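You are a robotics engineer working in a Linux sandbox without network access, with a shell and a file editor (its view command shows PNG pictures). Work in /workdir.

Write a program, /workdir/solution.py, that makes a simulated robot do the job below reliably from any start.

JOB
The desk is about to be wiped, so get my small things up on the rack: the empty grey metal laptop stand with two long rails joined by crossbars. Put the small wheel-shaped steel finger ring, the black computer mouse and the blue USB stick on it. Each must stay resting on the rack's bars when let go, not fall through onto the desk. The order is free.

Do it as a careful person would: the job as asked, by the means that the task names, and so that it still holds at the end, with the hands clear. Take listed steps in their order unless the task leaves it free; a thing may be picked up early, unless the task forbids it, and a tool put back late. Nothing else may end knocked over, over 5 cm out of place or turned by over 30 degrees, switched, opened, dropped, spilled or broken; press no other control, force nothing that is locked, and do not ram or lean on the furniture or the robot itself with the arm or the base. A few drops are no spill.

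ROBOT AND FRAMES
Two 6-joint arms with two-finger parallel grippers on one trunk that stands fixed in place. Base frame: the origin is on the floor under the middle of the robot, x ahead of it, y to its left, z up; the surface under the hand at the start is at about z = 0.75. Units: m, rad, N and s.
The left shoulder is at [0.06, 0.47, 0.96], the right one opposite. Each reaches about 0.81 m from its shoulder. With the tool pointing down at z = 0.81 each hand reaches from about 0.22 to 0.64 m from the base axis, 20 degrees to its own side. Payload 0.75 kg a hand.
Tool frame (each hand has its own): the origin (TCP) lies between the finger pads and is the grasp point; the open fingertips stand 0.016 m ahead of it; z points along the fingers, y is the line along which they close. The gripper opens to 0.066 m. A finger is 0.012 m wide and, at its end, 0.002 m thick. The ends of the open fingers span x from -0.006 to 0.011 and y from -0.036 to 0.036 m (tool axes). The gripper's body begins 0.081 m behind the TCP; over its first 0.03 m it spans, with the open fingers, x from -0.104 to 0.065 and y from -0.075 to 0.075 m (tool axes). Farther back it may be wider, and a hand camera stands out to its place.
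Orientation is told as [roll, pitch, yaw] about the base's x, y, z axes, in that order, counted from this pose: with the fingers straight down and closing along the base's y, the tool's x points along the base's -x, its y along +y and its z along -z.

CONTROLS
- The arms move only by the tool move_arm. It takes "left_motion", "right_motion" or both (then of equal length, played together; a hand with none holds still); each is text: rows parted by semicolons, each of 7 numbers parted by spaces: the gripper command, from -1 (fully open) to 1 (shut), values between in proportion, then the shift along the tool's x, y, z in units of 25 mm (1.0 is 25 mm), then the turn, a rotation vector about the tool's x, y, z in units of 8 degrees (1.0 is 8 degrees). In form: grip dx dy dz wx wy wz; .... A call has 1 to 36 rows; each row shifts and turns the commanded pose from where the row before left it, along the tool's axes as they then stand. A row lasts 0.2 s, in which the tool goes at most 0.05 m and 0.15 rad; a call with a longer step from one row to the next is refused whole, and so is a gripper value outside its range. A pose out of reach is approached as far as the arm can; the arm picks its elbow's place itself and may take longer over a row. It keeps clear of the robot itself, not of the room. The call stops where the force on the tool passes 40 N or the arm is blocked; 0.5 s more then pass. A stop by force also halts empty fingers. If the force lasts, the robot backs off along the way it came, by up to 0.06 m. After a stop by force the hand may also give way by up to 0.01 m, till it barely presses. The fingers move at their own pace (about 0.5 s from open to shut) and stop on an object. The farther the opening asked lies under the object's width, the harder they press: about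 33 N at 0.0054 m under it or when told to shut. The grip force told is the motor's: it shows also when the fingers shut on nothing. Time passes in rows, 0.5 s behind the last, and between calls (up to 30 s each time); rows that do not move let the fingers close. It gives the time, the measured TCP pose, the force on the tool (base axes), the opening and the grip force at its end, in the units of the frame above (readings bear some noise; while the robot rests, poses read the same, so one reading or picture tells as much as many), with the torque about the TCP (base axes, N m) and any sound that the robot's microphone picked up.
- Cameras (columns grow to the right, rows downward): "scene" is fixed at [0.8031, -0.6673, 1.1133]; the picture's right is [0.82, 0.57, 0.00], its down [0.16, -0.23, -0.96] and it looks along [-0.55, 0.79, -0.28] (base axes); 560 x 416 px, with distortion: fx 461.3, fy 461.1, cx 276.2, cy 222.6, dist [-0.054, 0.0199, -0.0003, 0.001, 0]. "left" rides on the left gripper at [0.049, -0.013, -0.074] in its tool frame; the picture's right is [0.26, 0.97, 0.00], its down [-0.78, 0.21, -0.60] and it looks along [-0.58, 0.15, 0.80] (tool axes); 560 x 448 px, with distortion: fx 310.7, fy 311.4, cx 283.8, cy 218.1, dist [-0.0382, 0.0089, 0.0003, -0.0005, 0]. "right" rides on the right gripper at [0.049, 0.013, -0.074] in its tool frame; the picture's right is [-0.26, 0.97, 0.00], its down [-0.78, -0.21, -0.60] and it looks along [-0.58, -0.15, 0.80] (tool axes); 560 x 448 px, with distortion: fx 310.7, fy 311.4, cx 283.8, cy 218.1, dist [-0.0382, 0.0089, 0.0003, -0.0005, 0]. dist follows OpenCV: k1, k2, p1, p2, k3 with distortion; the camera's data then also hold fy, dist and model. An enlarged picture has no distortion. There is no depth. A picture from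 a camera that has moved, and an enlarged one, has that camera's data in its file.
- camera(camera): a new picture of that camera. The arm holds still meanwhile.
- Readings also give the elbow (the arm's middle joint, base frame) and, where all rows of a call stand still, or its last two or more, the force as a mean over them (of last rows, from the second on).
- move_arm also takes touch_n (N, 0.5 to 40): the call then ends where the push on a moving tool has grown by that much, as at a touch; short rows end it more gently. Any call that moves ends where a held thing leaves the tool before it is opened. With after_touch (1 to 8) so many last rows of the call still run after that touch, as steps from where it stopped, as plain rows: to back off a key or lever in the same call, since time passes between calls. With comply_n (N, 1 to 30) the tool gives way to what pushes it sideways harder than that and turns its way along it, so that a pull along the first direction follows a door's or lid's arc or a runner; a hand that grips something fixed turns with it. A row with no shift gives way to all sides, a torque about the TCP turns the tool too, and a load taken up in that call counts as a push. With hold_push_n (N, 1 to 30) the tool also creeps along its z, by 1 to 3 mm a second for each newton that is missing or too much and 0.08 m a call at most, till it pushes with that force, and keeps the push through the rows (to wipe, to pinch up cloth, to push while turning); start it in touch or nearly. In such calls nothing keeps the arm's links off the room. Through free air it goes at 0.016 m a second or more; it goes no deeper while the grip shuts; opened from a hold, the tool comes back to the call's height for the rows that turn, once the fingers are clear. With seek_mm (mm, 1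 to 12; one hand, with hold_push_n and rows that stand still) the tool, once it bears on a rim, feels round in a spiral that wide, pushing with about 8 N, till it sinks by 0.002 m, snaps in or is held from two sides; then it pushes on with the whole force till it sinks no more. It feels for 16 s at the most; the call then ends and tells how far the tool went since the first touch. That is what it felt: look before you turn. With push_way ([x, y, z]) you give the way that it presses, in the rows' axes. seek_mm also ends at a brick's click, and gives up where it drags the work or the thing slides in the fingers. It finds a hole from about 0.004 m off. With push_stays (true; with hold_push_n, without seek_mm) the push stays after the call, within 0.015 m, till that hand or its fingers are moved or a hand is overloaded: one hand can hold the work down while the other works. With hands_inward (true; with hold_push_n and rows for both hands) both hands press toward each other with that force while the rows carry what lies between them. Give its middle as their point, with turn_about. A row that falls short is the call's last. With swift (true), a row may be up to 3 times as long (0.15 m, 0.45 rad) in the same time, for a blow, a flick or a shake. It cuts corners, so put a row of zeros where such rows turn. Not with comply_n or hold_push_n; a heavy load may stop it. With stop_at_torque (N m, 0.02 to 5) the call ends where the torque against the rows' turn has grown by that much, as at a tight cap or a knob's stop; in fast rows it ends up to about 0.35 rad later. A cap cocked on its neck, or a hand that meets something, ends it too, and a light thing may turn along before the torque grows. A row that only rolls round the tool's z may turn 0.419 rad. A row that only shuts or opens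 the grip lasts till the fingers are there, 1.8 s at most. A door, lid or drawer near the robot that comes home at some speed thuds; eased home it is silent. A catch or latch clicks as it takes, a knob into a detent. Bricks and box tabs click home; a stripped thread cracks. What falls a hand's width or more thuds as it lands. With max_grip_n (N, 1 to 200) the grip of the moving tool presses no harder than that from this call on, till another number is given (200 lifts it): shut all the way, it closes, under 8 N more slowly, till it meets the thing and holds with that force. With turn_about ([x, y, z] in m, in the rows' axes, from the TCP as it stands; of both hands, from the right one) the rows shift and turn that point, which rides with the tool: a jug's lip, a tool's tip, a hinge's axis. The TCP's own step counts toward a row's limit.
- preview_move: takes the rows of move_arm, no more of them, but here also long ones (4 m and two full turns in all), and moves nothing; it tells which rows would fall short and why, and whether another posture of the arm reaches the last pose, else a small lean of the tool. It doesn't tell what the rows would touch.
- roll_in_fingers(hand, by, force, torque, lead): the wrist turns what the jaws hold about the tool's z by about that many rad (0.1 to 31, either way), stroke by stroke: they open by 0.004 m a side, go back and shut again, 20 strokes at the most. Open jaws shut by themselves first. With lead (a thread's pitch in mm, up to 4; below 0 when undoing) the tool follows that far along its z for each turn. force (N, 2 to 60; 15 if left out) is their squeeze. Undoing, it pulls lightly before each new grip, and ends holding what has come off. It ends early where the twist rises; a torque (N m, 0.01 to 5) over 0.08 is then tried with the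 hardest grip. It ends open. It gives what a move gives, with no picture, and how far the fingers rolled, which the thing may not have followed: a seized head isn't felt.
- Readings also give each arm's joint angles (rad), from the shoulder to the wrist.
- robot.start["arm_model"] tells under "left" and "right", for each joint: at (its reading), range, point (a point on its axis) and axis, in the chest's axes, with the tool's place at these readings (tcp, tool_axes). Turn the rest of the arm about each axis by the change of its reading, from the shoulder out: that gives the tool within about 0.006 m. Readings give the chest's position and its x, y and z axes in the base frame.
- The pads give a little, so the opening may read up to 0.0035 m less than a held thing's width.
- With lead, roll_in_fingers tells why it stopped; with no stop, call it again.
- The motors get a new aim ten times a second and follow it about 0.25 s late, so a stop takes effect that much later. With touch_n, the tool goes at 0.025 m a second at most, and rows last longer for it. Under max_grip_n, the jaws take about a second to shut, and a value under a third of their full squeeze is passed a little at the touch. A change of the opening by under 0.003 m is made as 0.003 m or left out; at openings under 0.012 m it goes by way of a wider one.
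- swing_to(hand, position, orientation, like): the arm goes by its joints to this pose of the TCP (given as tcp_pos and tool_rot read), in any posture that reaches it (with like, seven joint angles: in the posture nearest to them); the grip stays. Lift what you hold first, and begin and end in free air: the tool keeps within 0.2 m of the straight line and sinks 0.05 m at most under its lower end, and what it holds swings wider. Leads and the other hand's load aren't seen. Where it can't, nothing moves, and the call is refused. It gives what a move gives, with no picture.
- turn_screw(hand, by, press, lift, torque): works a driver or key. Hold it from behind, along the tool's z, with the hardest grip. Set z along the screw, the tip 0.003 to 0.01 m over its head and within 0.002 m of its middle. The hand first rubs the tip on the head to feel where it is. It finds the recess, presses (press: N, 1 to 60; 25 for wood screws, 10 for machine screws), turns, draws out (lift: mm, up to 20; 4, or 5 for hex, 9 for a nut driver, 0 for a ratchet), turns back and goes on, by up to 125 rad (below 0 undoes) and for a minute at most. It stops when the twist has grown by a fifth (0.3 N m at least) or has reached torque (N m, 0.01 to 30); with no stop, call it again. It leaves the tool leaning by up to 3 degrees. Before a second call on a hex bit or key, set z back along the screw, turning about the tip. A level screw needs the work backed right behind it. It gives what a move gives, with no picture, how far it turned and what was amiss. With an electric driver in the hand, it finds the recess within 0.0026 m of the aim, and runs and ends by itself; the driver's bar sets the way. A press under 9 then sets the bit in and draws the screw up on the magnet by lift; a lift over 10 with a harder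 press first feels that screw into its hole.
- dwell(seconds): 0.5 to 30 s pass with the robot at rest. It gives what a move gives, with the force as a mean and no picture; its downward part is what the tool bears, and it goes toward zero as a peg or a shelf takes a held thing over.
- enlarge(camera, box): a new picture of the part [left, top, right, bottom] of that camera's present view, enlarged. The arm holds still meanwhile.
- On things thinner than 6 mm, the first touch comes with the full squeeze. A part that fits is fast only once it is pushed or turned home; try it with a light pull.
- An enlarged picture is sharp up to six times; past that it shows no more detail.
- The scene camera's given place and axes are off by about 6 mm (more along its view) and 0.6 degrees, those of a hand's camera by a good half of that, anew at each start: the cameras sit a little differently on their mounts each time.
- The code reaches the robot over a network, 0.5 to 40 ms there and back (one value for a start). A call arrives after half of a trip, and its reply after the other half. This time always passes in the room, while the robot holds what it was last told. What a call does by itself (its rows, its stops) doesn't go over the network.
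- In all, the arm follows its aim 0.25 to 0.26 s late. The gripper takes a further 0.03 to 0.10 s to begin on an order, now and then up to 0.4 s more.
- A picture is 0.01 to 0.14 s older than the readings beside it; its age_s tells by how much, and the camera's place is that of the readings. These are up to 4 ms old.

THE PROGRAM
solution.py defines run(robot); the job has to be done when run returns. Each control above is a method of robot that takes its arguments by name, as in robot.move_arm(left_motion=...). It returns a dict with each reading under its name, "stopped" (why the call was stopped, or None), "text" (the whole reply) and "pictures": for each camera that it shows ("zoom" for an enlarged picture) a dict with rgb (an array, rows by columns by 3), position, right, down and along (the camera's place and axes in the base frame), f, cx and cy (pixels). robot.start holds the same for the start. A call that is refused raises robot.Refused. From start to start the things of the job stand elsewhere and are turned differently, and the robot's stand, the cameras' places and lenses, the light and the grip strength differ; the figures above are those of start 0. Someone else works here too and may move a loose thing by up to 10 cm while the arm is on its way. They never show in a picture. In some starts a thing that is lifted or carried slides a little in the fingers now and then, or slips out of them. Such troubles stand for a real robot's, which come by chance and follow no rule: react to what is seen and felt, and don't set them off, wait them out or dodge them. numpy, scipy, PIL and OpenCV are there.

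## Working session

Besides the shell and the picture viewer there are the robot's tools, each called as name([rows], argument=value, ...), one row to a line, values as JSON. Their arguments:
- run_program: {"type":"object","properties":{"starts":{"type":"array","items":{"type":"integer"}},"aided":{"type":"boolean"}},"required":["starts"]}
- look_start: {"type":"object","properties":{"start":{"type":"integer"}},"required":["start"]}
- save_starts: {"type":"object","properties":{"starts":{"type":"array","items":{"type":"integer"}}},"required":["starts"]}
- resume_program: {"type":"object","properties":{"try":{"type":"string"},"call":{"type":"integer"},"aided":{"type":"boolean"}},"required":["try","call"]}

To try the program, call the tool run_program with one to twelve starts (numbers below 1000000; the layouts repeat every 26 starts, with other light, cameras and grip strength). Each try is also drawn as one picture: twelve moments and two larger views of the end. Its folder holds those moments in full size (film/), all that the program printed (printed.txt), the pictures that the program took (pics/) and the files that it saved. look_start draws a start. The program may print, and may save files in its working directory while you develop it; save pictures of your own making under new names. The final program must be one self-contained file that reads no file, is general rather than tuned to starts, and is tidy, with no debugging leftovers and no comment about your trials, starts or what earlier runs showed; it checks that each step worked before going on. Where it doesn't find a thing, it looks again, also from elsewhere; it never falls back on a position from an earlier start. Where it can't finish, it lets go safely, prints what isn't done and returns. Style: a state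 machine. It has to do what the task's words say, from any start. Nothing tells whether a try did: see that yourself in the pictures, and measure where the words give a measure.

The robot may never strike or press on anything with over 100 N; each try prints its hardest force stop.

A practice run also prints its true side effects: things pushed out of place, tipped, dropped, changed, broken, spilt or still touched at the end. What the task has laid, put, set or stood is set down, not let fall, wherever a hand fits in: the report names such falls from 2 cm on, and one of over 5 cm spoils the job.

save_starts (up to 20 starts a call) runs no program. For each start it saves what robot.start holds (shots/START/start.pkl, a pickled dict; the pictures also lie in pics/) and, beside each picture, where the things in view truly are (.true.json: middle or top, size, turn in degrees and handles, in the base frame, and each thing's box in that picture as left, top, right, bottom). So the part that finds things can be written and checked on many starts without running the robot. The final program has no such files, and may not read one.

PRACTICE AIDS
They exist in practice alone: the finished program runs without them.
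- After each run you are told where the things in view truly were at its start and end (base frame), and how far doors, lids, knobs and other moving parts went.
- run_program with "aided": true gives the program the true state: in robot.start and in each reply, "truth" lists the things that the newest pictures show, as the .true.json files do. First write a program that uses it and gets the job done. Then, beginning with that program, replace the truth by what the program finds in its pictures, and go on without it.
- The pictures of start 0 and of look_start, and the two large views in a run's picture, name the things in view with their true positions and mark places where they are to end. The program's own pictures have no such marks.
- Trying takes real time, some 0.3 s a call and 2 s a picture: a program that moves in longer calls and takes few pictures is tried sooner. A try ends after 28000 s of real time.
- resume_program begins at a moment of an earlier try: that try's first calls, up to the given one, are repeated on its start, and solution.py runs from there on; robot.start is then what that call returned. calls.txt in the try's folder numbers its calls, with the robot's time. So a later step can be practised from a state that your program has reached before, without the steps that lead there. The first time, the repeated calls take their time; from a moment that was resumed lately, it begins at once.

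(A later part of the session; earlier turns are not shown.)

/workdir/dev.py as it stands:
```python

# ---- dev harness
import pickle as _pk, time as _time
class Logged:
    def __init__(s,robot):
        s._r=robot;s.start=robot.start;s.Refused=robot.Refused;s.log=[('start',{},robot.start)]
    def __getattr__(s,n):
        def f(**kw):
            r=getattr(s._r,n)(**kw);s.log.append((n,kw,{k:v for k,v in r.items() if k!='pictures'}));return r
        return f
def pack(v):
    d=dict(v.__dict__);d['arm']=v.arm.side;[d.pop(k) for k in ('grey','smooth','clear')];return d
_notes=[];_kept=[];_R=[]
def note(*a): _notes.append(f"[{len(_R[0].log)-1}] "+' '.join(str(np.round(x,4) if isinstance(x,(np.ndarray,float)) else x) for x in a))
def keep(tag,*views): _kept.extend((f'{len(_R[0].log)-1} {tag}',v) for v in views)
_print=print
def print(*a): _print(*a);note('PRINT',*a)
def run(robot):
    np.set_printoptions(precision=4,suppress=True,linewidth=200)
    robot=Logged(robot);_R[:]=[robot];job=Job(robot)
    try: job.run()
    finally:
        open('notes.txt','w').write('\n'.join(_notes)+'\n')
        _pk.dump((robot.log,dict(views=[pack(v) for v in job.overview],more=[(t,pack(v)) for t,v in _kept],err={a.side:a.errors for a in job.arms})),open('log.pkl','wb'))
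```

run_program(starts=[1,4,5,6,8,10], aided=true)

```text
start 1: the program crashed; ended at 290 s after 233 calls; force stops 0; side effects: none; picture: runs/014_start1/film.png
truly, at the start (base frame, m): steel finger ring middle [0.372, 0.213, 0.754], turned -172.0 degrees; laptop stand middle [0.41, 0.052, 0.766], turned -104.0 degrees; computer mouse middle [0.681, 0.249, 0.772], turned -73.0 degrees; usb stick middle [0.386, -0.114, 0.754], turned 114.0 degrees; grey felt coaster middle [0.53, -0.12, 0.752], turned -90.0 degrees; forward-arrow key middle [0.61, 0.353, 0.778], slid to -0.0 (shut 0.0, open 0.004); down-arrow key middle [0.61, 0.375, 0.778], slid to -0.0 (shut 0.0, open 0.004); page-down key middle [0.629, 0.353, 0.78], slid to -0.0 (shut 0.0, open 0.004); back-arrow key middle [0.61, 0.394, 0.778], slid to -0.0 (shut 0.0, open 0.004); up-arrow key middle [0.629, 0.375, 0.78], slid to -0.0 (shut 0.0, open 0.004); second control key middle [0.61, 0.413, 0.778], slid to -0.0 (shut 0.0, open 0.004); earbud case lid middle [0.598, 0.126, 0.774], turned to -0.0 degrees (shut 0.0, open 105.0); page-up key middle [0.648, 0.353, 0.781], slid to -0.0 (shut 0.0, open 0.004); second shift key middle [0.629, 0.401, 0.78], slid to -0.0 (shut 0.0, open 0.004); function key middle [0.61, 0.432, 0.778], slid to -0.0 (shut 0.0, open 0.004); enter key middle [0.648, 0.387, 0.781], slid to -0.0 (shut 0.0, open 0.004)
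truly, at the end (base frame, m): steel finger ring middle [0.368, 0.132, 0.771], turned 175.0 degrees; laptop stand middle [0.409, 0.05, 0.766], turned -103.0 degrees; computer mouse middle [0.441, 0.041, 0.786], turned -104.0 degrees; usb stick middle [0.348, -0.007, 0.769], turned 167.0 degrees; wooden wrist rest middle [0.544, 0.5, 0.762], turned -90.0 degrees; down-arrow key middle [0.61, 0.375, 0.778], slid to -0.0 (shut 0.0, open 0.004); back-arrow key middle [0.61, 0.394, 0.778], slid to -0.0 (shut 0.0, open 0.004); forward-arrow key middle [0.61, 0.353, 0.778], slid to -0.0 (shut 0.0, open 0.004); second control key middle [0.61, 0.413, 0.778], slid to -0.0 (shut 0.0, open 0.004); function key middle [0.61, 0.432, 0.778], slid to -0.0 (shut 0.0, open 0.004); second alt key middle [0.61, 0.451, 0.778], slid to -0.0 (shut 0.0, open 0.004); up-arrow key middle [0.629, 0.375, 0.78], slid to -0.0 (shut 0.0, open 0.004); second shift key middle [0.629, 0.401, 0.78], slid to -0.0 (shut 0.0, open 0.004); page-down key middle [0.629, 0.353, 0.78], slid to -0.0 (shut 0.0, open 0.004); slash key middle [0.629, 0.428, 0.78], slid to -0.0 (shut 0.0, open 0.004); full-stop key middle [0.629, 0.447, 0.78], slid to -0.0 (shut 0.0, open 0.004)
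truly, parts that move: forward-arrow key slides from 0 (shut) to 4 (open) mm: -0 at the start, -0 to -0 on the way, -0 at the end; down-arrow key slides from 0 (shut) to 4 (open) mm: -0 at the start, -0 to -0 on the way, -0 at the end; page-down key slides from 0 (shut) to 4 (open) mm: -0 at the start, -0 to -0 on the way, -0 at the end; back-arrow key slides from 0 (shut) to 4 (open) mm: -0 at the start, -0 to -0 on the way, -0 at the end; up-arrow key slides from 0 (shut) to 4 (open) mm: -0 at the start, -0 to -0 on the way, -0 at the end; second control key slides from 0 (shut) to 4 (open) mm: -0 at the start, -0 to -0 on the way, -0 at the end; earbud case lid turns from 0 (shut) to 105 (open) degrees: -0 at the start, -0 to -0 on the way, -0 at the end; page-up key slides from 0 (shut) to 4 (open) mm: -0 at the start, -0 to -0 on the way, -0 at the end
The mouse is on the rack.
The USB stick is on the rack.
The ring is on the rack.
Traceback (most recent call last):
  File "solution.py", line 1498, in run
    _pk.dump((robot.log,dict(views=[pack(v) for v in job.overview],more=[(t,pack(v)) for t,v in _kept],err={a.side:a.errors for a in job.arms})),open('log.pkl','wb'))
    ~~~~~~~~^^^^^^^^^^^^^^^^^^^^^^^^^^^^^^^^^^^^^^^^^^^^^^^^^^^^^^^^^^^^^^^^^^^^^^^^^^^^^^^^^^^^^^^^^^^^^^^^^^^^^^^^^^^^^^^^^^^^^^^^^^^^^^^^^^^^^^^^^^^^^^^^^^^^^^^^^^
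_pickle.PicklingError: Can't pickle <class '<run_path>.Pose'>: import of module '<run_path>' failed

start 4: the program crashed; ended at 295 s after 235 calls; force stops 0; side effects: none; picture: runs/014_start4/film.png
truly, at the start (base frame, m): steel finger ring middle [0.281, 0.107, 0.754], turned -2.0 degrees; laptop stand middle [0.381, -0.02, 0.766], turned -90.0 degrees; computer mouse middle [0.631, 0.149, 0.772], turned -73.0 degrees; usb stick middle [0.306, -0.285, 0.754], turned -9.0 degrees; forward-arrow key middle [0.56, 0.253, 0.778], slid to -0.0 (shut 0.0, open 0.004); down-arrow key middle [0.56, 0.275, 0.778], slid to -0.0 (shut 0.0, open 0.004); page-down key middle [0.579, 0.253, 0.78], slid to -0.0 (shut 0.0, open 0.004); earbud case lid middle [0.548, 0.026, 0.774], turned to -0.0 degrees (shut 0.0, open 105.0); back-arrow key middle [0.56, 0.294, 0.778], slid to -0.0 (shut 0.0, open 0.004); up-arrow key middle [0.579, 0.275, 0.78], slid to -0.0 (shut 0.0, open 0.004); page-up key middle [0.598, 0.253, 0.781], slid to -0.0 (shut 0.0, open 0.004); earbud case middle [0.548, 0.026, 0.761], turned -85.0 degrees; second control key middle [0.56, 0.313, 0.778], slid to -0.0 (shut 0.0, open 0.004); second shift key middle [0.579, 0.301, 0.78], slid to -0.0 (shut 0.0, open 0.004); function key middle [0.56, 0.332, 0.778], slid to -0.0 (shut 0.0, open 0.004); enter key middle [0.598, 0.287, 0.781], slid to -0.0 (shut 0.0, open 0.004)
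truly, at the end (base frame, m): steel finger ring middle [0.321, 0.053, 0.768], turned -62.0 degrees; laptop stand middle [0.381, -0.02, 0.766], turned -90.0 degrees; computer mouse middle [0.415, -0.024, 0.787], turned -91.0 degrees; usb stick middle [0.334, -0.092, 0.77], turned 0.0 degrees; wooden wrist rest middle [0.494, 0.4, 0.762], turned -90.0 degrees; grey felt coaster middle [0.48, -0.22, 0.752], turned -90.0 degrees; space bar middle [0.56, 0.42, 0.778], slid to -0.0 (shut 0.0, open 0.004); second control key middle [0.56, 0.313, 0.778], slid to -0.0 (shut 0.0, open 0.004); back-arrow key middle [0.56, 0.294, 0.778], slid to -0.0 (shut 0.0, open 0.004); down-arrow key middle [0.56, 0.275, 0.778], slid to -0.0 (shut 0.0, open 0.004); b key middle [0.579, 0.423, 0.78], slid to -0.0 (shut 0.0, open 0.004); alt key middle [0.56, 0.492, 0.778], slid to -0.0 (shut 0.0, open 0.004); v key middle [0.579, 0.442, 0.78], slid to -0.0 (shut 0.0, open 0.004); forward-arrow key middle [0.56, 0.253, 0.778], slid to -0.0 (shut 0.0, open 0.004); second shift key middle [0.579, 0.301, 0.78], slid to -0.0 (shut 0.0, open 0.004); c key middle [0.579, 0.461, 0.78], slid to -0.0 (shut 0.0, open 0.004)
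truly, parts that move: forward-arrow key slides from 0 (shut) to 4 (open) mm: -0 at the start, -0 to -0 on the way, -0 at the end; down-arrow key slides from 0 (shut) to 4 (open) mm: -0 at the start, -0 to -0 on the way, -0 at the end; page-down key slides from 0 (shut) to 4 (open) mm: -0 at the start, -0 to -0 on the way, -0 at the end; earbud case lid turns from 0 (shut) to 105 (open) degrees: -0 at the start, -0 to -0 on the way, -0 at the end; back-arrow key slides from 0 (shut) to 4 (open) mm: -0 at the start, -0 to -0 on the way, -0 at the end; up-arrow key slides from 0 (shut) to 4 (open) mm: -0 at the start, -0 to -0 on the way, -0 at the end; page-up key slides from 0 (shut) to 4 (open) mm: -0 at the start, -0 to -0 on the way, -0 at the end; second control key slides from 0 (shut) to 4 (open) mm: -0 at the start, -0 to -0 on the way, -0 at the end
The mouse is on the rack.
The USB stick is on the rack.
The ring is on the rack.
Traceback (most recent call last):
  File "solution.py", line 1498, in run
    _pk.dump((robot.log,dict(views=[pack(v) for v in job.overview],more=[(t,pack(v)) for t,v in _kept],err={a.side:a.errors for a in job.arms})),open('log.pkl','wb'))
    ~~~~~~~~^^^^^^^^^^^^^^^^^^^^^^^^^^^^^^^^^^^^^^^^^^^^^^^^^^^^^^^^^^^^^^^^^^^^^^^^^^^^^^^^^^^^^^^^^^^^^^^^^^^^^^^^^^^^^^^^^^^^^^^^^^^^^^^^^^^^^^^^^^^^^^^^^^^^^^^^^^
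_pickle.PicklingError: Can't pickle <class '<run_path>.Pose'>: import of module '<run_path>' failed

start 5: the program crashed; ended at 286 s after 230 calls; force stops 0; side effects: none; picture: runs/014_start5/film.png
truly, at the start (base frame, m): steel finger ring middle [0.32, 0.261, 0.754], turned 172.0 degrees; laptop stand middle [0.355, 0.034, 0.766], turned -104.0 degrees; computer mouse middle [0.631, 0.199, 0.772], turned -73.0 degrees; usb stick middle [0.375, -0.223, 0.754], turned 33.0 degrees; down-arrow key middle [0.56, 0.325, 0.778], slid to -0.0 (shut 0.0, open 0.004); back-arrow key middle [0.56, 0.344, 0.778], slid to -0.0 (shut 0.0, open 0.004); second control key middle [0.56, 0.363, 0.778], slid to -0.0 (shut 0.0, open 0.004); forward-arrow key middle [0.56, 0.303, 0.778], slid to -0.0 (shut 0.0, open 0.004); function key middle [0.56, 0.382, 0.778], slid to -0.0 (shut 0.0, open 0.004); second alt key middle [0.56, 0.401, 0.778], slid to -0.0 (shut 0.0, open 0.004); wooden wrist rest middle [0.494, 0.45, 0.762], turned -90.0 degrees; up-arrow key middle [0.579, 0.325, 0.78], slid to -0.0 (shut 0.0, open 0.004); second shift key middle [0.579, 0.351, 0.78], slid to -0.0 (shut 0.0, open 0.004); page-down key middle [0.579, 0.303, 0.78], slid to -0.0 (shut 0.0, open 0.004); slash key middle [0.579, 0.378, 0.78], slid to -0.0 (shut 0.0, open 0.004); full-stop key middle [0.579, 0.397, 0.78], slid to -0.0 (shut 0.0, open 0.004)
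truly, at the end (base frame, m): steel finger ring middle [0.318, 0.118, 0.771], turned 159.0 degrees; laptop stand middle [0.354, 0.034, 0.766], turned -104.0 degrees; computer mouse middle [0.388, 0.025, 0.787], turned -104.0 degrees; usb stick middle [0.291, -0.024, 0.769], turned -15.0 degrees; wooden wrist rest middle [0.494, 0.45, 0.762], turned -90.0 degrees; function key middle [0.56, 0.382, 0.778], slid to -0.0 (shut 0.0, open 0.004); second alt key middle [0.56, 0.401, 0.778], slid to -0.0 (shut 0.0, open 0.004); second control key middle [0.56, 0.363, 0.778], slid to -0.0 (shut 0.0, open 0.004); back-arrow key middle [0.56, 0.344, 0.778], slid to -0.0 (shut 0.0, open 0.004); down-arrow key middle [0.56, 0.325, 0.778], slid to -0.0 (shut 0.0, open 0.004); forward-arrow key middle [0.56, 0.303, 0.778], slid to -0.0 (shut 0.0, open 0.004); space bar middle [0.56, 0.47, 0.778], slid to -0.0 (shut 0.0, open 0.004); slash key middle [0.579, 0.378, 0.78], slid to -0.0 (shut 0.0, open 0.004); full-stop key middle [0.579, 0.397, 0.78], slid to -0.0 (shut 0.0, open 0.004); second shift key middle [0.579, 0.351, 0.78], slid to -0.0 (shut 0.0, open 0.004); comma key middle [0.579, 0.416, 0.78], slid to -0.0 (shut 0.0, open 0.004)
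truly, parts that move: down-arrow key slides from 0 (shut) to 4 (open) mm: -0 at the start, -0 to -0 on the way, -0 at the end; back-arrow key slides from 0 (shut) to 4 (open) mm: -0 at the start, -0 to -0 on the way, -0 at the end; second control key slides from 0 (shut) to 4 (open) mm: -0 at the start, -0 to -0 on the way, -0 at the end; forward-arrow key slides from 0 (shut) to 4 (open) mm: -0 at the start, -0 to -0 on the way, -0 at the end; function key slides from 0 (shut) to 4 (open) mm: -0 at the start, -0 to -0 on the way, -0 at the end; second alt key slides from 0 (shut) to 4 (open) mm: -0 at the start, -0 to -0 on the way, -0 at the end; up-arrow key slides from 0 (shut) to 4 (open) mm: -0 at the start, -0 to -0 on the way, -0 at the end; second shift key slides from 0 (shut) to 4 (open) mm: -0 at the start, -0 to -0 on the way, -0 at the end
The mouse is on the rack.
The USB stick is on the rack.
The ring is on the rack.
Traceback (most recent call last):
  File "solution.py", line 1498, in run
    _pk.dump((robot.log,dict(views=[pack(v) for v in job.overview],more=[(t,pack(v)) for t,v in _kept],err={a.side:a.errors for a in job.arms})),open('log.pkl','wb'))
    ~~~~~~~~^^^^^^^^^^^^^^^^^^^^^^^^^^^^^^^^^^^^^^^^^^^^^^^^^^^^^^^^^^^^^^^^^^^^^^^^^^^^^^^^^^^^^^^^^^^^^^^^^^^^^^^^^^^^^^^^^^^^^^^^^^^^^^^^^^^^^^^^^^^^^^^^^^^^^^^^^^
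_pickle.PicklingError: Can't pickle <class '<run_path>.Pose'>: import of module '<run_path>' failed

start 6: the program crashed; ended at 282 s after 232 calls; force stops 0; side effects: none; picture: runs/014_start6/film.png
truly, at the start (base frame, m): steel finger ring middle [0.347, 0.24, 0.754], turned -121.0 degrees; laptop stand middle [0.381, 0.03, 0.766], turned -90.0 degrees; computer mouse middle [0.617, 0.233, 0.772], turned 89.0 degrees; usb stick middle [0.333, -0.218, 0.754], turned 9.0 degrees; forward-arrow key middle [0.56, 0.303, 0.778], slid to -0.0 (shut 0.0, open 0.004); down-arrow key middle [0.56, 0.325, 0.778], slid to -0.0 (shut 0.0, open 0.004); back-arrow key middle [0.56, 0.344, 0.778], slid to -0.0 (shut 0.0, open 0.004); second control key middle [0.56, 0.363, 0.778], slid to -0.0 (shut 0.0, open 0.004); page-down key middle [0.579, 0.303, 0.78], slid to -0.0 (shut 0.0, open 0.004); up-arrow key middle [0.579, 0.325, 0.78], slid to -0.0 (shut 0.0, open 0.004); function key middle [0.56, 0.382, 0.778], slid to -0.0 (shut 0.0, open 0.004); second shift key middle [0.579, 0.352, 0.78], slid to -0.0 (shut 0.0, open 0.004); second mouse button middle [0.584, 0.248, 0.775], slid to -0.0 (shut 0.0, open 0.001); mouse wheel middle [0.586, 0.233, 0.775], turned to -0.0 degrees (shut 0.0, open 360.0); second alt key middle [0.56, 0.402, 0.778], slid to -0.0 (shut 0.0, open 0.004); page-up key middle [0.598, 0.303, 0.781], slid to -0.0 (shut 0.0, open 0.004)
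truly, at the end (base frame, m): steel finger ring middle [0.331, 0.1, 0.769], turned -117.0 degrees; laptop stand middle [0.377, 0.029, 0.766], turned -90.0 degrees; computer mouse middle [0.417, 0.028, 0.787], turned 90.0 degrees; usb stick middle [0.331, -0.043, 0.77], turned 0.0 degrees; wooden wrist rest middle [0.493, 0.45, 0.762], turned -90.0 degrees; function key middle [0.56, 0.382, 0.778], slid to -0.0 (shut 0.0, open 0.004); second control key middle [0.56, 0.363, 0.778], slid to -0.0 (shut 0.0, open 0.004); second alt key middle [0.56, 0.402, 0.778], slid to -0.0 (shut 0.0, open 0.004); back-arrow key middle [0.56, 0.344, 0.778], slid to -0.0 (shut 0.0, open 0.004); down-arrow key middle [0.56, 0.325, 0.778], slid to -0.0 (shut 0.0, open 0.004); forward-arrow key middle [0.56, 0.303, 0.778], slid to -0.0 (shut 0.0, open 0.004); space bar middle [0.56, 0.471, 0.778], slid to -0.0 (shut 0.0, open 0.004); slash key middle [0.579, 0.378, 0.78], slid to -0.0 (shut 0.0, open 0.004); full-stop key middle [0.579, 0.397, 0.78], slid to -0.0 (shut 0.0, open 0.004); second shift key middle [0.579, 0.352, 0.78], slid to -0.0 (shut 0.0, open 0.004); comma key middle [0.579, 0.416, 0.78], slid to -0.0 (shut 0.0, open 0.004)
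truly, parts that move: forward-arrow key slides from 0 (shut) to 4 (open) mm: -0 at the start, -0 to -0 on the way, -0 at the end; down-arrow key slides from 0 (shut) to 4 (open) mm: -0 at the start, -0 to -0 on the way, -0 at the end; back-arrow key slides from 0 (shut) to 4 (open) mm: -0 at the start, -0 to -0 on the way, -0 at the end; second control key slides from 0 (shut) to 4 (open) mm: -0 at the start, -0 to -0 on the way, -0 at the end; page-down key slides from 0 (shut) to 4 (open) mm: -0 at the start, -0 to -0 on the way, -0 at the end; up-arrow key slides from 0 (shut) to 4 (open) mm: -0 at the start, -0 to -0 on the way, -0 at the end; function key slides from 0 (shut) to 4 (open) mm: -0 at the start, -0 to -0 on the way, -0 at the end; second shift key slides from 0 (shut) to 4 (open) mm: -0 at the start, -0 to -0 on the way, -0 at the end
The mouse is on the rack.
The USB stick is on the rack.
The ring is on the rack.
Traceback (most recent call last):
  File "solution.py", line 1498, in run
    _pk.dump((robot.log,dict(views=[pack(v) for v in job.overview],more=[(t,pack(v)) for t,v in _kept],err={a.side:a.errors for a in job.arms})),open('log.pkl','wb'))
    ~~~~~~~~^^^^^^^^^^^^^^^^^^^^^^^^^^^^^^^^^^^^^^^^^^^^^^^^^^^^^^^^^^^^^^^^^^^^^^^^^^^^^^^^^^^^^^^^^^^^^^^^^^^^^^^^^^^^^^^^^^^^^^^^^^^^^^^^^^^^^^^^^^^^^^^^^^^^^^^^^^
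_pickle.PicklingError: Can't pickle <class '<run_path>.Pose'>: import of module '<run_path>' failed

start 8: the program crashed; ended at 356 s after 289 calls; force stops 0; side effects: none; picture: runs/014_start8/film.png
truly, at the start (base frame, m): steel finger ring middle [0.355, 0.374, 0.754], turned 87.0 degrees; laptop stand middle [0.431, 0.08, 0.766], turned -90.0 degrees; computer mouse middle [0.681, 0.249, 0.772], turned -73.0 degrees; usb stick middle [0.37, -0.109, 0.754], turned 175.0 degrees; grey felt coaster middle [0.53, -0.12, 0.752], turned -90.0 degrees; earbud case lid middle [0.598, 0.126, 0.774], turned to -0.0 degrees (shut 0.0, open 105.0); earbud case middle [0.598, 0.126, 0.761], turned -85.0 degrees; forward-arrow key middle [0.61, 0.353, 0.778], slid to -0.0 (shut 0.0, open 0.004); down-arrow key middle [0.61, 0.375, 0.778], slid to -0.0 (shut 0.0, open 0.004); back-arrow key middle [0.61, 0.394, 0.778], slid to -0.0 (shut 0.0, open 0.004); second control key middle [0.61, 0.413, 0.778], slid to -0.0 (shut 0.0, open 0.004); page-down key middle [0.629, 0.353, 0.78], slid to -0.0 (shut 0.0, open 0.004); up-arrow key middle [0.629, 0.375, 0.78], slid to -0.0 (shut 0.0, open 0.004); wooden wrist rest middle [0.544, 0.5, 0.762], turned -90.0 degrees; function key middle [0.61, 0.432, 0.778], slid to -0.0 (shut 0.0, open 0.004); second shift key middle [0.629, 0.401, 0.78], slid to -0.0 (shut 0.0, open 0.004)
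truly, at the end (base frame, m): steel finger ring middle [0.371, 0.152, 0.768], turned 87.0 degrees; laptop stand middle [0.431, 0.08, 0.766], turned -90.0 degrees; computer mouse middle [0.465, 0.078, 0.787], turned -91.0 degrees; usb stick middle [0.387, 0.009, 0.77], turned -180.0 degrees; wooden wrist rest middle [0.544, 0.5, 0.762], turned -90.0 degrees; down-arrow key middle [0.61, 0.375, 0.778], slid to -0.0 (shut 0.0, open 0.004); back-arrow key middle [0.61, 0.394, 0.778], slid to -0.0 (shut 0.0, open 0.004); forward-arrow key middle [0.61, 0.353, 0.778], slid to -0.0 (shut 0.0, open 0.004); second control key middle [0.61, 0.413, 0.778], slid to -0.0 (shut 0.0, open 0.004); function key middle [0.61, 0.432, 0.778], slid to -0.0 (shut 0.0, open 0.004); second alt key middle [0.61, 0.451, 0.778], slid to -0.0 (shut 0.0, open 0.004); up-arrow key middle [0.629, 0.375, 0.78], slid to -0.0 (shut 0.0, open 0.004); second shift key middle [0.629, 0.401, 0.78], slid to -0.0 (shut 0.0, open 0.004); page-down key middle [0.629, 0.353, 0.78], slid to -0.0 (shut 0.0, open 0.004); slash key middle [0.629, 0.428, 0.78], slid to -0.0 (shut 0.0, open 0.004); space bar middle [0.61, 0.52, 0.778], slid to -0.0 (shut 0.0, open 0.004)
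truly, parts that move: earbud case lid turns from 0 (shut) to 105 (open) degrees: -0 at the start, -0 to -0 on the way, -0 at the end; forward-arrow key slides from 0 (shut) to 4 (open) mm: -0 at the start, -0 to -0 on the way, -0 at the end; down-arrow key slides from 0 (shut) to 4 (open) mm: -0 at the start, -0 to -0 on the way, -0 at the end; back-arrow key slides from 0 (shut) to 4 (open) mm: -0 at the start, -0 to -0 on the way, -0 at the end; second control key slides from 0 (shut) to 4 (open) mm: -0 at the start, -0 to -0 on the way, -0 at the end; page-down key slides from 0 (shut) to 4 (open) mm: -0 at the start, -0 to -0 on the way, -0 at the end; up-arrow key slides from 0 (shut) to 4 (open) mm: -0 at the start, -0 to -0 on the way, -0 at the end; function key slides from 0 (shut) to 4 (open) mm: -0 at the start, -0 to -0 on the way, -0 at the end
APPROACH: the USB stick is not where it was
The mouse is on the rack.
The USB stick is on the rack.
The ring is on the rack.
Traceback (most recent call last):
  File "solution.py", line 1498, in run
    _pk.dump((robot.log,dict(views=[pack(v) for v in job.overview],more=[(t,pack(v)) for t,v in _kept],err={a.side:a.errors for a in job.arms})),open('log.pkl','wb'))
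    ~~~~~~~~^^^^^^^^^^^^^^^^^^^^^^^^^^^^^^^^^^^^^^^^^^^^^^^^^^^^^^^^^^^^^^^^^^^^^^^^^^^^^^^^^^^^^^^^^^^^^^^^^^^^^^^^^^^^^^^^^^^^^^^^^^^^^^^^^^^^^^^^^^^^^^^^^^^^^^^^^^
_pickle.PicklingError: Can't pickle <class '<run_path>.Pose'>: import of module '<run_path>' failed

start 10: the program crashed; ended at 292 s after 236 calls; force stops 0; side effects: none; picture: runs/014_start10/film.png
truly, at the start (base frame, m): steel finger ring middle [0.269, 0.252, 0.754], turned 52.0 degrees; laptop stand middle [0.354, 0.072, 0.766], turned -86.0 degrees; computer mouse middle [0.631, 0.199, 0.772], turned -73.0 degrees; usb stick middle [0.306, -0.3, 0.754], turned -116.0 degrees; grey felt coaster middle [0.48, -0.17, 0.752], turned -90.0 degrees; forward-arrow key middle [0.56, 0.303, 0.778], slid to -0.0 (shut 0.0, open 0.004); down-arrow key middle [0.56, 0.325, 0.778], slid to -0.0 (shut 0.0, open 0.004); back-arrow key middle [0.56, 0.344, 0.778], slid to -0.0 (shut 0.0, open 0.004); second control key middle [0.56, 0.363, 0.778], slid to -0.0 (shut 0.0, open 0.004); page-down key middle [0.579, 0.303, 0.78], slid to -0.0 (shut 0.0, open 0.004); up-arrow key middle [0.579, 0.325, 0.78], slid to -0.0 (shut 0.0, open 0.004); function key middle [0.56, 0.382, 0.778], slid to -0.0 (shut 0.0, open 0.004); second shift key middle [0.579, 0.351, 0.78], slid to -0.0 (shut 0.0, open 0.004); second alt key middle [0.56, 0.401, 0.778], slid to -0.0 (shut 0.0, open 0.004); slash key middle [0.579, 0.378, 0.78], slid to -0.0 (shut 0.0, open 0.004); page-up key middle [0.598, 0.303, 0.781], slid to -0.0 (shut 0.0, open 0.004)
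truly, at the end (base frame, m): steel finger ring middle [0.29, 0.14, 0.768], turned 54.0 degrees; laptop stand middle [0.354, 0.072, 0.766], turned -86.0 degrees; computer mouse middle [0.38, 0.073, 0.787], turned -87.0 degrees; usb stick middle [0.313, -0.002, 0.77], turned -176.0 degrees; wooden wrist rest middle [0.494, 0.45, 0.762], turned -90.0 degrees; function key middle [0.56, 0.382, 0.778], slid to -0.0 (shut 0.0, open 0.004); second control key middle [0.56, 0.363, 0.778], slid to -0.0 (shut 0.0, open 0.004); second alt key middle [0.56, 0.401, 0.778], slid to -0.0 (shut 0.0, open 0.004); back-arrow key middle [0.56, 0.344, 0.778], slid to -0.0 (shut 0.0, open 0.004); down-arrow key middle [0.56, 0.325, 0.778], slid to -0.0 (shut 0.0, open 0.004); forward-arrow key middle [0.56, 0.303, 0.778], slid to -0.0 (shut 0.0, open 0.004); space bar middle [0.56, 0.47, 0.778], slid to -0.0 (shut 0.0, open 0.004); slash key middle [0.579, 0.378, 0.78], slid to -0.0 (shut 0.0, open 0.004); full-stop key middle [0.579, 0.397, 0.78], slid to -0.0 (shut 0.0, open 0.004); second shift key middle [0.579, 0.351, 0.78], slid to -0.0 (shut 0.0, open 0.004); comma key middle [0.579, 0.416, 0.78], slid to -0.0 (shut 0.0, open 0.004)
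truly, parts that move: forward-arrow key slides from 0 (shut) to 4 (open) mm: -0 at the start, -0 to -0 on the way, -0 at the end; down-arrow key slides from 0 (shut) to 4 (open) mm: -0 at the start, -0 to -0 on the way, -0 at the end; back-arrow key slides from 0 (shut) to 4 (open) mm: -0 at the start, -0 to -0 on the way, -0 at the end; second control key slides from 0 (shut) to 4 (open) mm: -0 at the start, -0 to -0 on the way, -0 at the end; page-down key slides from 0 (shut) to 4 (open) mm: -0 at the start, -0 to -0 on the way, -0 at the end; up-arrow key slides from 0 (shut) to 4 (open) mm: -0 at the start, -0 to -0 on the way, -0 at the end; function key slides from 0 (shut) to 4 (open) mm: -0 at the start, -0 to -0 on the way, -0 at the end; second shift key slides from 0 (shut) to 4 (open) mm: -0 at the start, -0 to -0 on the way, -0 at the end
The mouse is on the rack.
The USB stick is on the rack.
The ring is on the rack.
Traceback (most recent call last):
  File "solution.py", line 1498, in run
    _pk.dump((robot.log,dict(views=[pack(v) for v in job.overview],more=[(t,pack(v)) for t,v in _kept],err={a.side:a.errors for a in job.arms})),open('log.pkl','wb'))
    ~~~~~~~~^^^^^^^^^^^^^^^^^^^^^^^^^^^^^^^^^^^^^^^^^^^^^^^^^^^^^^^^^^^^^^^^^^^^^^^^^^^^^^^^^^^^^^^^^^^^^^^^^^^^^^^^^^^^^^^^^^^^^^^^^^^^^^^^^^^^^^^^^^^^^^^^^^^^^^^^^^
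_pickle.PicklingError: Can't pickle <class '<run_path>.Pose'>: import of module '<run_path>' failed
```

```bash
cd /workdir && sed -i "s/for k in ('grey','smooth','clear')/for k in ('grey','smooth','clear','hand')/" dev.py && grep -n "" runs/014_start8/notes.txt | sed -n '/stick fit/,$p' | cut -d: -f2- | head -42; for s in 1 4 5 6 8 10; do echo == $s; grep -h "plan\|closed\|down\|nudged\|on rack\|height" runs/014_start$s/notes.txt | cut -d' ' -f2- | awk '{printf "%s | ", $0} /plan/{ } END{print ""}' | sed 's/  */ /g; s/\([0-9]\.[0-9]\)[0-9]\{2,\}\([] ]\)/\1\2/g; s/plan /\n/g' | cut -c1-420; done
```

```text
[124] stick fit [ 0.3753 -0.1094  0.7552] 0.0683
[124] on rack [ -60.6163 -188.1823  -13.6958] [174.9149   3.1967] -1.0
[124] plan USB stick right 0.6 goal [-0.045  -0.0724  0.    ] 180 pick rpy [  0. -15.  -5.]
[124] -- APPROACH
[129] stick fit [ 0.3753 -0.1095  0.7552] 0.0
[130]    settle [ 0.4523 -0.5718  0.6314]
[130]    settled [ 0.4523 -0.5718  0.6314]
[133] PRINT APPROACH: the USB stick is not where it was
[133] -- LET_GO
[135] -- CHOOSE
[135] -- FIND
[135] guess [ 0.3679 -0.1088  0.7507] 174.501
[168] guess [ 0.2857 -0.062   0.769 ] -179.855
[177] stick fit [ 0.2918 -0.0646  0.7545] 0.0649
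[177] on rack [-144.083  -143.9901   -9.5421] [179.6076   3.1967] -1.0
[177] plan USB stick right 2.8 goal [-0.045  -0.0724  0.    ] 180 pick rpy [ -0. -10.  -0.]
[177] -- APPROACH
[182] stick fit [ 0.292  -0.0648  0.7545] 0.0
[183]    settle [ 1.0054 -1.9005  0.0872]
[184]    settle [-0.3078 -0.3736 -1.68  ]
[185]    settled [-1.7375 -1.3594 -1.2957]
[188] stick fit [ 0.2922 -0.0646  0.7545] 0.0
[188] -- GRASP
[189]    settle [1.9128 2.1112 1.4222]
[190]    settled [ 1.0041  0.1535 -0.3453]
[191]    settle [-1.318  -0.6689  0.8474]
[192]    settle [-1.2652 -0.8512 -1.2835]
[193]    settled [-0.6277 -0.2125 -1.1197]
[195] closed 0.0175 12.3 [ 0.3187 -0.4711 -1.3473]
[197] -- CARRY
[197] height 0.798
[203] carried 0.0171 12.4
[203] rack fit [0.4296 0.0801 0.7668] [-0.2836 -3.1843 -0.1048] 1.0 31
[203] -- SET_DOWN
[205]    above [-0.0258 -1.6896  5.1183]
[206]    down [1.074  2.3596 0.9979]
[210] -- VERIFY
[210] guess [0.3857 0.0105 0.7656] -179.9921
[221] stick fit [0.3913 0.0091 0.7712] 0.0714
[221] on rack [-45.6459 -71.1288   2.0335] [-179.2773    3.1969] 0.008
[221] rack fit [0.4276 0.0793 0.7668] [-0.2767 -3.1881 -0.011 ] 0.9243 251
[221] -- CHOOSE
== 1
on rack [217.7 256.8 -27.6] [30.5 2.6] -1.0 | 
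mouse left 2.3 goal [ 0.0 0. -0.0] 0 pick rpy [ -6. -25. 19.] | closed 0.0 17.5 [ 1.8 -0.3 0.3] | height 0.7 | down [-0.6 -0.1 1.0] | on rack [37.6 -1.0 -1.2] [-1.4 0.7] 0.0 | on rack [ 16.2 -166.6 -14.5] [128.0 2.7] -1.0 | 
USB stick right 1.2 goal [-0.0 -0.0 0. ] 180 pick rpy [ 0. -15. -66.] | closed 0.0 16.3 [ 0.1 1.6 -0.4] | height 0.7 | down [0.1 0.7 2.7] | nudged [0.7 1.7 2.4] | on rack [-44.4 -72.7 3.6] [-177.4 2.7] 0.0 | on rack [-71.8 151.3 -16.3] [12.5 3.5] -1.0 | 
ring left 0.0 goal [-0.06 0.0 0. ] 0 pick rpy [-0. 1. -0.] | closed 0.0 13.1 [-0.2 0.8 -0.8] | height 0.7 | down [ 2.2 -1.4 0.5 ] | on rack [-57.13 71.5 0.9 ] [0.4 0.5] 0.0 | on rack [36.7 -1.2 -1.5] [-1.1 0.9] 0.0 | on rack [-45.6 -69.2 3.3] [-178.24 2.7] 0.0 | 
== 4
on rack [251.4 171.3 -29.4] [16.9 3.4] -1.0 | 
mouse left 2.7 goal [ 0.0 0. -0.0] 0 pick rpy [ -5. -25. 19.] | closed 0.0 18.0 [-0.2 0.5 -0.7] | height 0.7 | down [ 0.4 -1.7 1.3] | on rack [37.7 -4.6 -0.5] [-1.0 0.6] 0.0 | on rack [ -74.0 -264.6 -12.2] [-9.3 3.8] -1.0 | 
USB stick right 0.1 goal [-0.0 -0.0 0. ] 0 pick rpy [ 0. -5. -9.] | closed 0.0 12.6 [1.0 0.7 0.2] | height 0.7 | down [ 0.4 -0.7 2.3] | nudged [ 0.4 -0.0 1.8] | on rack [-44.6 -71.9 4.0] [0.1 3.8] 0.0 | on rack [-99.8 128.6 -8.7] [-0.0 4.5] -1.0 | 
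ring left 0.6 goal [-0.06 0.0 0. ] -60 pick rpy [ 1. 6. 60.] | closed 0.0 13.2 [ 0.0 0.1 -0.9] | height 0.7 | down [ 0.1 -0.2 1.6] | on rack [-59.1 72.2 1.3] [-59.6 0.4 ] 0.0 | on rack [37.8 -5.1 -0.6] [-0.9 0.6 ] 0.0 | on rack [-44.3 -72.4 3.7] [-0.2 3.8] 0.0 | 
== 5
on rack [229.0 228.1 -28.0] [30.9 2.6] -1.0 | 
mouse left 1.5 goal [ 0.0 0. -0.0] 0 pick rpy [ -5. -15. 18.] | closed 0.06 19.1 [ 1.9 -0.7 0.7] | height 0.7 | down [ 1.1 -0.3 1.4] | on rack [40.0 -1.0 -0.9] [0.1 0.9] 0.0 | on rack [ 83.0 -243.7 -16.0] [47.0 2.7 ] -1.0 | 
USB stick right 0.2 goal [-0.0 -0.0 0. ] 0 pick rpy [ 0. -5. 33.] | closed 0.0 13.4 [-0.4 0.0 -1.1 ] | height 0.7 | down [-0.0 0.9 0.2] | on rack [-45.7 -71.6 0.2] [-0.1 2.7] 0.0 | on rack [-88.5 212.3 -17.6 ] [14.0 3.6] -1.0 | 
ring left 0.0 goal [-0.06 0.0 0. ] 0 pick rpy [-0. 1. -0.] | closed 0.0 13.2 [-1.2 1.3 -0.6] | height 0.7 | down [-0.8 0.6 -1.5] | on rack [-61.3 72.7 0.6] [-0.2 0.4] 0.0 | on rack [38.7 -0.3 -1.4] [-0.6 1.3 ] 0.0 | on rack [-45.0 -71.2 0.0] [-0.7 2.7] 0.0 | 
== 6
on rack [232.8 203.5 -28.4] [179.0 4.8 ] -1.0 | 
mouse left 0.9 goal [ 0.0 0. -0.0] 180 pick rpy [ 0. -15. -0.] | closed 0.0 17.3 [1.2 0.6 0.0] | height 0.7 | down [-0.3 0.34 2.4] | nudged [ 1.0 -0.8 2.5] | on rack [39.9 -1.6 -0.7] [179.3 0.6] 0.0 | on rack [ -43.3 -250.9 -13.7] [9.8 4.3] -1.0 | 
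USB stick right 0.0 goal [-0.0 -0.0 0. ] 0 pick rpy [ 0. 0. 10.] | closed 0.0 12.7 [-1.5 -0.4 -1.1] | height 0.7 | down [0.6 0.1 2.4] | nudged [0.7 0.2 2.4] | on rack [-45.1 -74.3 2.9 ] [0.9 4.3] 0.0 | on rack [-25.7 216.0 -12.6] [-1.9 5.2] -1.0 | 
ring left 0.0 goal [-0.0 0.0 0. ] 0 pick rpy [-0. 1. -0.] | closed 0.0 12.9 [ 0.1 1.7 -1.1] | height 0.7 | down [0.5 0.0 2.4] | nudged [ 1.1 -0.8 2.1] | on rack [-43.8 72.7 2.3] [0.1 0.2] 0.0 | on rack [39.3 -1.9 -0.6] [179.6 0.9] 0.0 | on rack [-43.0 -75.8 2.3] [-0.2 4.3] 0.0 | 
== 8
on rack [250.9 171.0 -27.5] [16.8 3.25 ] -1.0 | 
mouse left 2.3 goal [ 0.0 0. -0.0] 0 pick rpy [ -5. -25. 19.] | closed 0.06 19.4 [-0.2 0.4 -0.7] | height 0.7 | down [ 0.5 -0.5 0.8] | on rack [38.6 -2.2 -1.7] [-1.0 0.6] 0.0 | on rack [ -60.6 -188.1 -13.6] [174.9 3.1] -1.0 | 
USB stick right 0.6 goal [-0.0 -0.0 0. ] 180 pick rpy [ 0. -15. -5.] | on rack [-144.0 -143.9 -9.5] [179.6 3.1] -1.0 | 
USB stick right 2.8 goal [-0.0 -0.0 0. ] 180 pick rpy [ -0. -10. -0.] | closed 0.0 12.3 [ 0.3 -0.4 -1.3] | height 0.7 | down [1.0 2.3 0.9] | on rack [-45.6 -71.1 2.0] [-179.2 3.1] 0.0 | on rack [-76.0 294.3 -12.2] [0.0 3.9] -1.0 | 
ring left 0.0 goal [-0.06 0.0 0. ] 0 pick rpy [-0. 1. -0.] | closed 0.0 13.2 [ 2.4 -0.2 1.3] | height 0.7 | down [-0.3 -0.3 -0.8] | on rack [-59.7 72.6 -0.2] [0.0 0.2] 0.0 | on rack [38.7 -1.7 -1.0] [-1.4 0.6] 0.0 | on rack [-44.0 -70.8 2.0] [-178.4 3.2] 0.0 | 
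== 10
on rack [285.7 107.5 -32.2] [12.7 3.6] -1.0 | 
mouse left 1.5 goal [ 0.0 0. -0.0] 0 pick rpy [ -5. -15. 18.] | closed 0.0 17.9 [ 0.6 0.4 -0.3] | height 0.7 | down [ 1.2 -0.1 0.8] | on rack [38.0 -0.0 -1.6] [-0.5 0.8] 0.0 | on rack [ -66.1 -369.8 -8.2] [-120.0 3.6] -1.0 | 
USB stick right 1.1 goal [-0.0 -0.0 0. ] 180 pick rpy [ -0. -15. 63.] | closed 0.0 13.9 [ 0.8 0.4 -0.1] | height 0.7 | down [0.1 0.7 2.5] | nudged [0.8 1.2 2.1] | on rack [-46.0 -68.3 4.9] [-179.5 3.6] 0.0 | on rack [-71.3 185.7 -13.9] [-3.7 4.4] -1.0 | 
ring left 0.1 goal [-0.06 0.0 0. ] 0 pick rpy [-0. 6. -0.] | closed 0.0 15.2 [ 0.5 0.6 -1.1 ] | height 0.7 | down [ 0.9 -0.7 0.7] | on rack [-58.6 71.8 -0.1] [-0.1 0.3] 0.0 | on rack [29.9 -0.8 -0.7] [-1.4 1.1] 0.0 | on rack [-47.2 -70.4 4.4] [-178.8 3.6] 0.0 | 
```

```bash
cd /workdir && ls runs/014_start10/pics | grep -v json | tr '\n' ' '; ls runs/014_start10; sed -n '/VERIFY/,$p' runs/014_start10/notes.txt | grep -v settle | head -60 | cut -c1-150; sed -n '150,175p' runs/014_start10/calls.txt | cut -c1-160
```

```text
000_left.png 000_right.png 000_scene.png 006_left.png 010_left.png 013_left.png 017_left.png 020_left.png 024_left.png 027_left.png 031_left.png 034_left.png 038_left.png 044_right.png 048_right.png 051_right.png 055_right.png 058_right.png 062_right.png 065_right.png 069_right.png 072_right.png 076_right.png 082_left.png 083_zoom.png 087_left.png 088_zoom.png 094_left.png 095_zoom.png 099_left.png 100_zoom.png 110_left.png 113_left.png 117_left.png 122_left.png 130_left.png 131_zoom.png 135_left.png 136_zoom.png 141_right.png 142_zoom.png 146_right.png 147_zoom.png 151_right.png 152_zoom.png 158_right.png 159_zoom.png 168_right.png 171_right.png 175_right.png 181_right.png 190_left.png 191_zoom.png 195_left.png 196_zoom.png 200_left.png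 201_zoom.png 204_left.png 205_zoom.png 211_left.png 212_zoom.png 215_left.png 216_zoom.png 223_left.png 226_left.png 229_left.png 234_left.png 241_left.png 242_zoom.png 245_left.png 246_zoom.png 250_left.png 251_zoom.png 255_left.png 256_zoom.png 260_left.png 261_zoom.png 264_left.png 265_zoom.png calls.txt
film
film.png
log.pkl
notes.txt
pics
printed.txt
solution.py
[106] -- VERIFY
[106] guess [0.3851 0.0732 0.7678] 2.926
[116] mouse fit [0.3847 0.0736 0.7677] [2.277  4.2053] 0.9424 191
[116] on rack [38.0663 -0.0743 -1.6213] [-0.5288  0.8246] 0.0231
[116] rack fit [0.3462 0.0715 0.7669] [ 0.6812 -3.5979  3.6111] 0.7424 264
[116] -- CHOOSE
[116] -- FIND
[116] guess [ 0.3041 -0.3012  0.75  ] -115.4924
[126] stick fit [ 0.3078 -0.2949  0.7546] 0.0823
[126] on rack [ -66.1174 -369.8762   -8.2734] [-120.0968    3.6618] -1.0
[126] plan USB stick right 1.1 goal [-0.045  -0.0724  0.    ] 180 pick rpy [ -0. -15.  63.]
[126] -- APPROACH
[131] stick fit [ 0.3074 -0.2944  0.7546] 0.0
[137] stick fit [ 0.3079 -0.2937  0.7546] 0.0
[137] -- GRASP
[143] closed 0.0173 13.9 [ 0.8931  0.4606 -0.1954]
[145] -- CARRY
[145] height 0.793
[151] carried 0.0173 13.2
[151] rack fit [0.3537 0.0703 0.7669] [ 0.6807 -3.5978  3.5542] 1.0 23
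[151] -- SET_DOWN
[153]    above [0.0447 1.1606 8.6075]
[154]    down [0.1275 0.7632 2.5027]
[155]    nudged [0.8352 1.2586 2.1946]
[159] -- VERIFY
[159] guess [ 0.3146 -0.0031  0.7654] -176.3816
[170] stick fit [ 0.3193 -0.0003  0.7726] 0.0915
[170] on rack [-46.0734 -68.3633   4.9391] [-179.5724    3.6616] 0.008
[170] rack fit [0.3546 0.0725 0.7669] [ 0.6763 -3.5999  3.6386] 0.9206 277
[170] -- CHOOSE
[170] -- FIND
[170] guess [0.2721 0.2521 0.75  ] 0.0
[179] ring fit [0.2725 0.2536 0.7506] 0.7695 0.8594 192
[179] on rack [-71.3697 185.7709 -13.9794] [-3.7008  4.4316] -1.0
[179] plan ring left 0.1 goal [-0.06    0.0724  0.    ] 0 pick rpy [-0.  6. -0.]
[179] -- APPROACH
[185] ring fit [0.2723 0.2533 0.7506] 0.7699 1.0 96
[189] ring fit [0.2723 0.2537 0.7506] 0.7705 1.0 96
[189] -- GRASP
[193] closed 0.0211 15.2 [ 0.5732  0.6534 -1.125 ]
[195] -- CARRY
[195] height 0.793
[201] carried 0.0211 14.7
[201] rack fit [0.3558 0.0733 0.7669] [ 0.676  -3.6002  3.6297] 1.0 27
[201] -- SET_DOWN
[203]    above [-1.0603  1.353   6.0553]
[204]    down [ 0.9987 -0.7082  0.7533]
[208] -- VERIFY
[208] guess [0.2925 0.1408 0.7645] 3.4873
[217] ring fit [0.2928 0.1412 0.7639] 3.6032 0.6875 192
[217] on rack [-58.6548  71.8171  -0.1758] [-0.1388  0.3861] 0.0105
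[217] rack fit [0.3549 0.0726 0.7669] [ 0.6745 -3.599   3.7398] 0.937 238
[217] -- CHOOSE
[217] -- INSPECT
[217] guess [0.3847 0.0736 0.7677] 2.277
[226] mouse fit [0.3849 0.0737 0.768 ] [2.2786 4.4661] 0.9531 192
[226] on rack [29.9371 -0.8824 -0.7634] [-1.4465  1.1776] 0.0232
[226] rack fit [0.3549 0.0724 0.7669] [ 0.6752 -3.6006  3.576 ] 0.95 260
[226] guess [ 0.3118 -0.0009  0.7681] -175.9763
[235] stick fit [ 0.3194 -0.0003  0.7721] 0.0991
150 202.1 s dwell
151 202.1 s camera
152 203.7 s move_arm
153 204.8 s move_arm
154 206.1 s move_arm
155 207.2 s move_arm
156 208.2 s dwell
157 208.3 s camera
158 210.5 s move_arm
159 212.4 s move_arm
160 213.6 s move_arm
161 217.1 s move_arm
162 218.3 s move_arm
163 221.8 s move_arm
164 222.8 s dwell
165 222.9 s camera
166 222.9 s enlarge
167 225.1 s move_arm
168 226.1 s dwell
169 226.1 s camera
170 226.1 s enlarge
171 227.4 s move_arm
172 230.0 s move_arm
173 231.0 s dwell
174 231.0 s camera
175 231.1 s enlarge
```

```bash
cd /workdir && for s in 1 4 5 6 8 10; do echo == $s; grep -h "rack fit" runs/014_start$s/notes.txt | cut -c1-110| head -4; done; python - <<'E'
import cv2,numpy as np
ims=[cv2.imread(f'/workdir/runs/014_start10/pics/{n}.png') for n in ('117_left','130_left','135_left')]
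cv2.imwrite('/workdir/v/a.png',cv2.resize((255*(np.hstack(ims)/255.)**0.7).astype(np.uint8),None,fx=0.8,fy=0.8))
E
```

```text
== 1
[65] rack fit [0.4113 0.052  0.7671] [  0.7209  -2.6771 -13.5063] 0.865 2266
[101] rack fit [0.4106 0.0517 0.7671] [  0.7211  -2.6773 -13.0611] 0.7931 29
[118] rack fit [0.4114 0.0523 0.7672] [  0.7226  -2.6814 -13.7313] 0.9528 318
[149] rack fit [0.4101 0.0531 0.7672] [  0.7222  -2.6812 -13.3987] 1.0 19
== 4
[65] rack fit [ 0.3821 -0.0214  0.7667] [-0.3062 -3.7947 -0.017 ] 0.861 1985
[96] rack fit [ 0.3824 -0.0208  0.7667] [-0.3058 -3.7945 -0.0992] 0.7857 42
[114] rack fit [ 0.382  -0.0217  0.7667] [-0.3048 -3.7964  0.2307] 0.8433 268
[145] rack fit [ 0.3825 -0.0215  0.7667] [-0.3047 -3.7966  0.0303] 1.0 29
== 5
[65] rack fit [0.3552 0.0316 0.7668] [  1.044   -2.5607 -14.2337] 0.9546 2227
[97] rack fit [0.3541 0.0328 0.7668] [  1.0443  -2.5615 -14.8541] 0.9667 30
[114] rack fit [0.3555 0.0316 0.7668] [  1.0463  -2.5628 -14.3692] 0.962 316
[145] rack fit [0.3564 0.0309 0.7668] [  1.0467  -2.5632 -14.8678] 1.0 18
== 6
[65] rack fit [0.3768 0.0308 0.766 ] [-0.406  -4.3436  0.5697] 0.74 1958
[99] rack fit [0.3762 0.0309 0.766 ] [-0.4056 -4.3434  0.7665] 0.9375 16
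[116] rack fit [0.3762 0.0322 0.7661] [-0.4033 -4.3448 -0.0356] 0.9509 285
[147] rack fit [0.3774 0.0283 0.7661] [-0.403  -4.345   0.4676] 1.0 21
== 8
[65] rack fit [0.4274 0.0791 0.7668] [-0.2843 -3.1828 -0.0009] 0.8405 2295
[98] rack fit [0.4276 0.0801 0.7668] [-0.2842 -3.1836 -0.3472] 0.9796 49
[114] rack fit [0.4277 0.0795 0.7668] [-0.2836 -3.1841 -0.0312] 0.9861 288
[203] rack fit [0.4296 0.0801 0.7668] [-0.2836 -3.1843 -0.1048] 1.0 31
== 10
[65] rack fit [0.3551 0.0718 0.7669] [ 0.682  -3.599   3.5484] 0.8822 1859
[99] rack fit [0.3466 0.0718 0.7669] [ 0.6818 -3.5997  2.8144] 0.7436 39
[116] rack fit [0.3462 0.0715 0.7669] [ 0.6812 -3.5979  3.6111] 0.7424 264
[151] rack fit [0.3537 0.0703 0.7669] [ 0.6807 -3.5978  3.5542] 1.0 23
```

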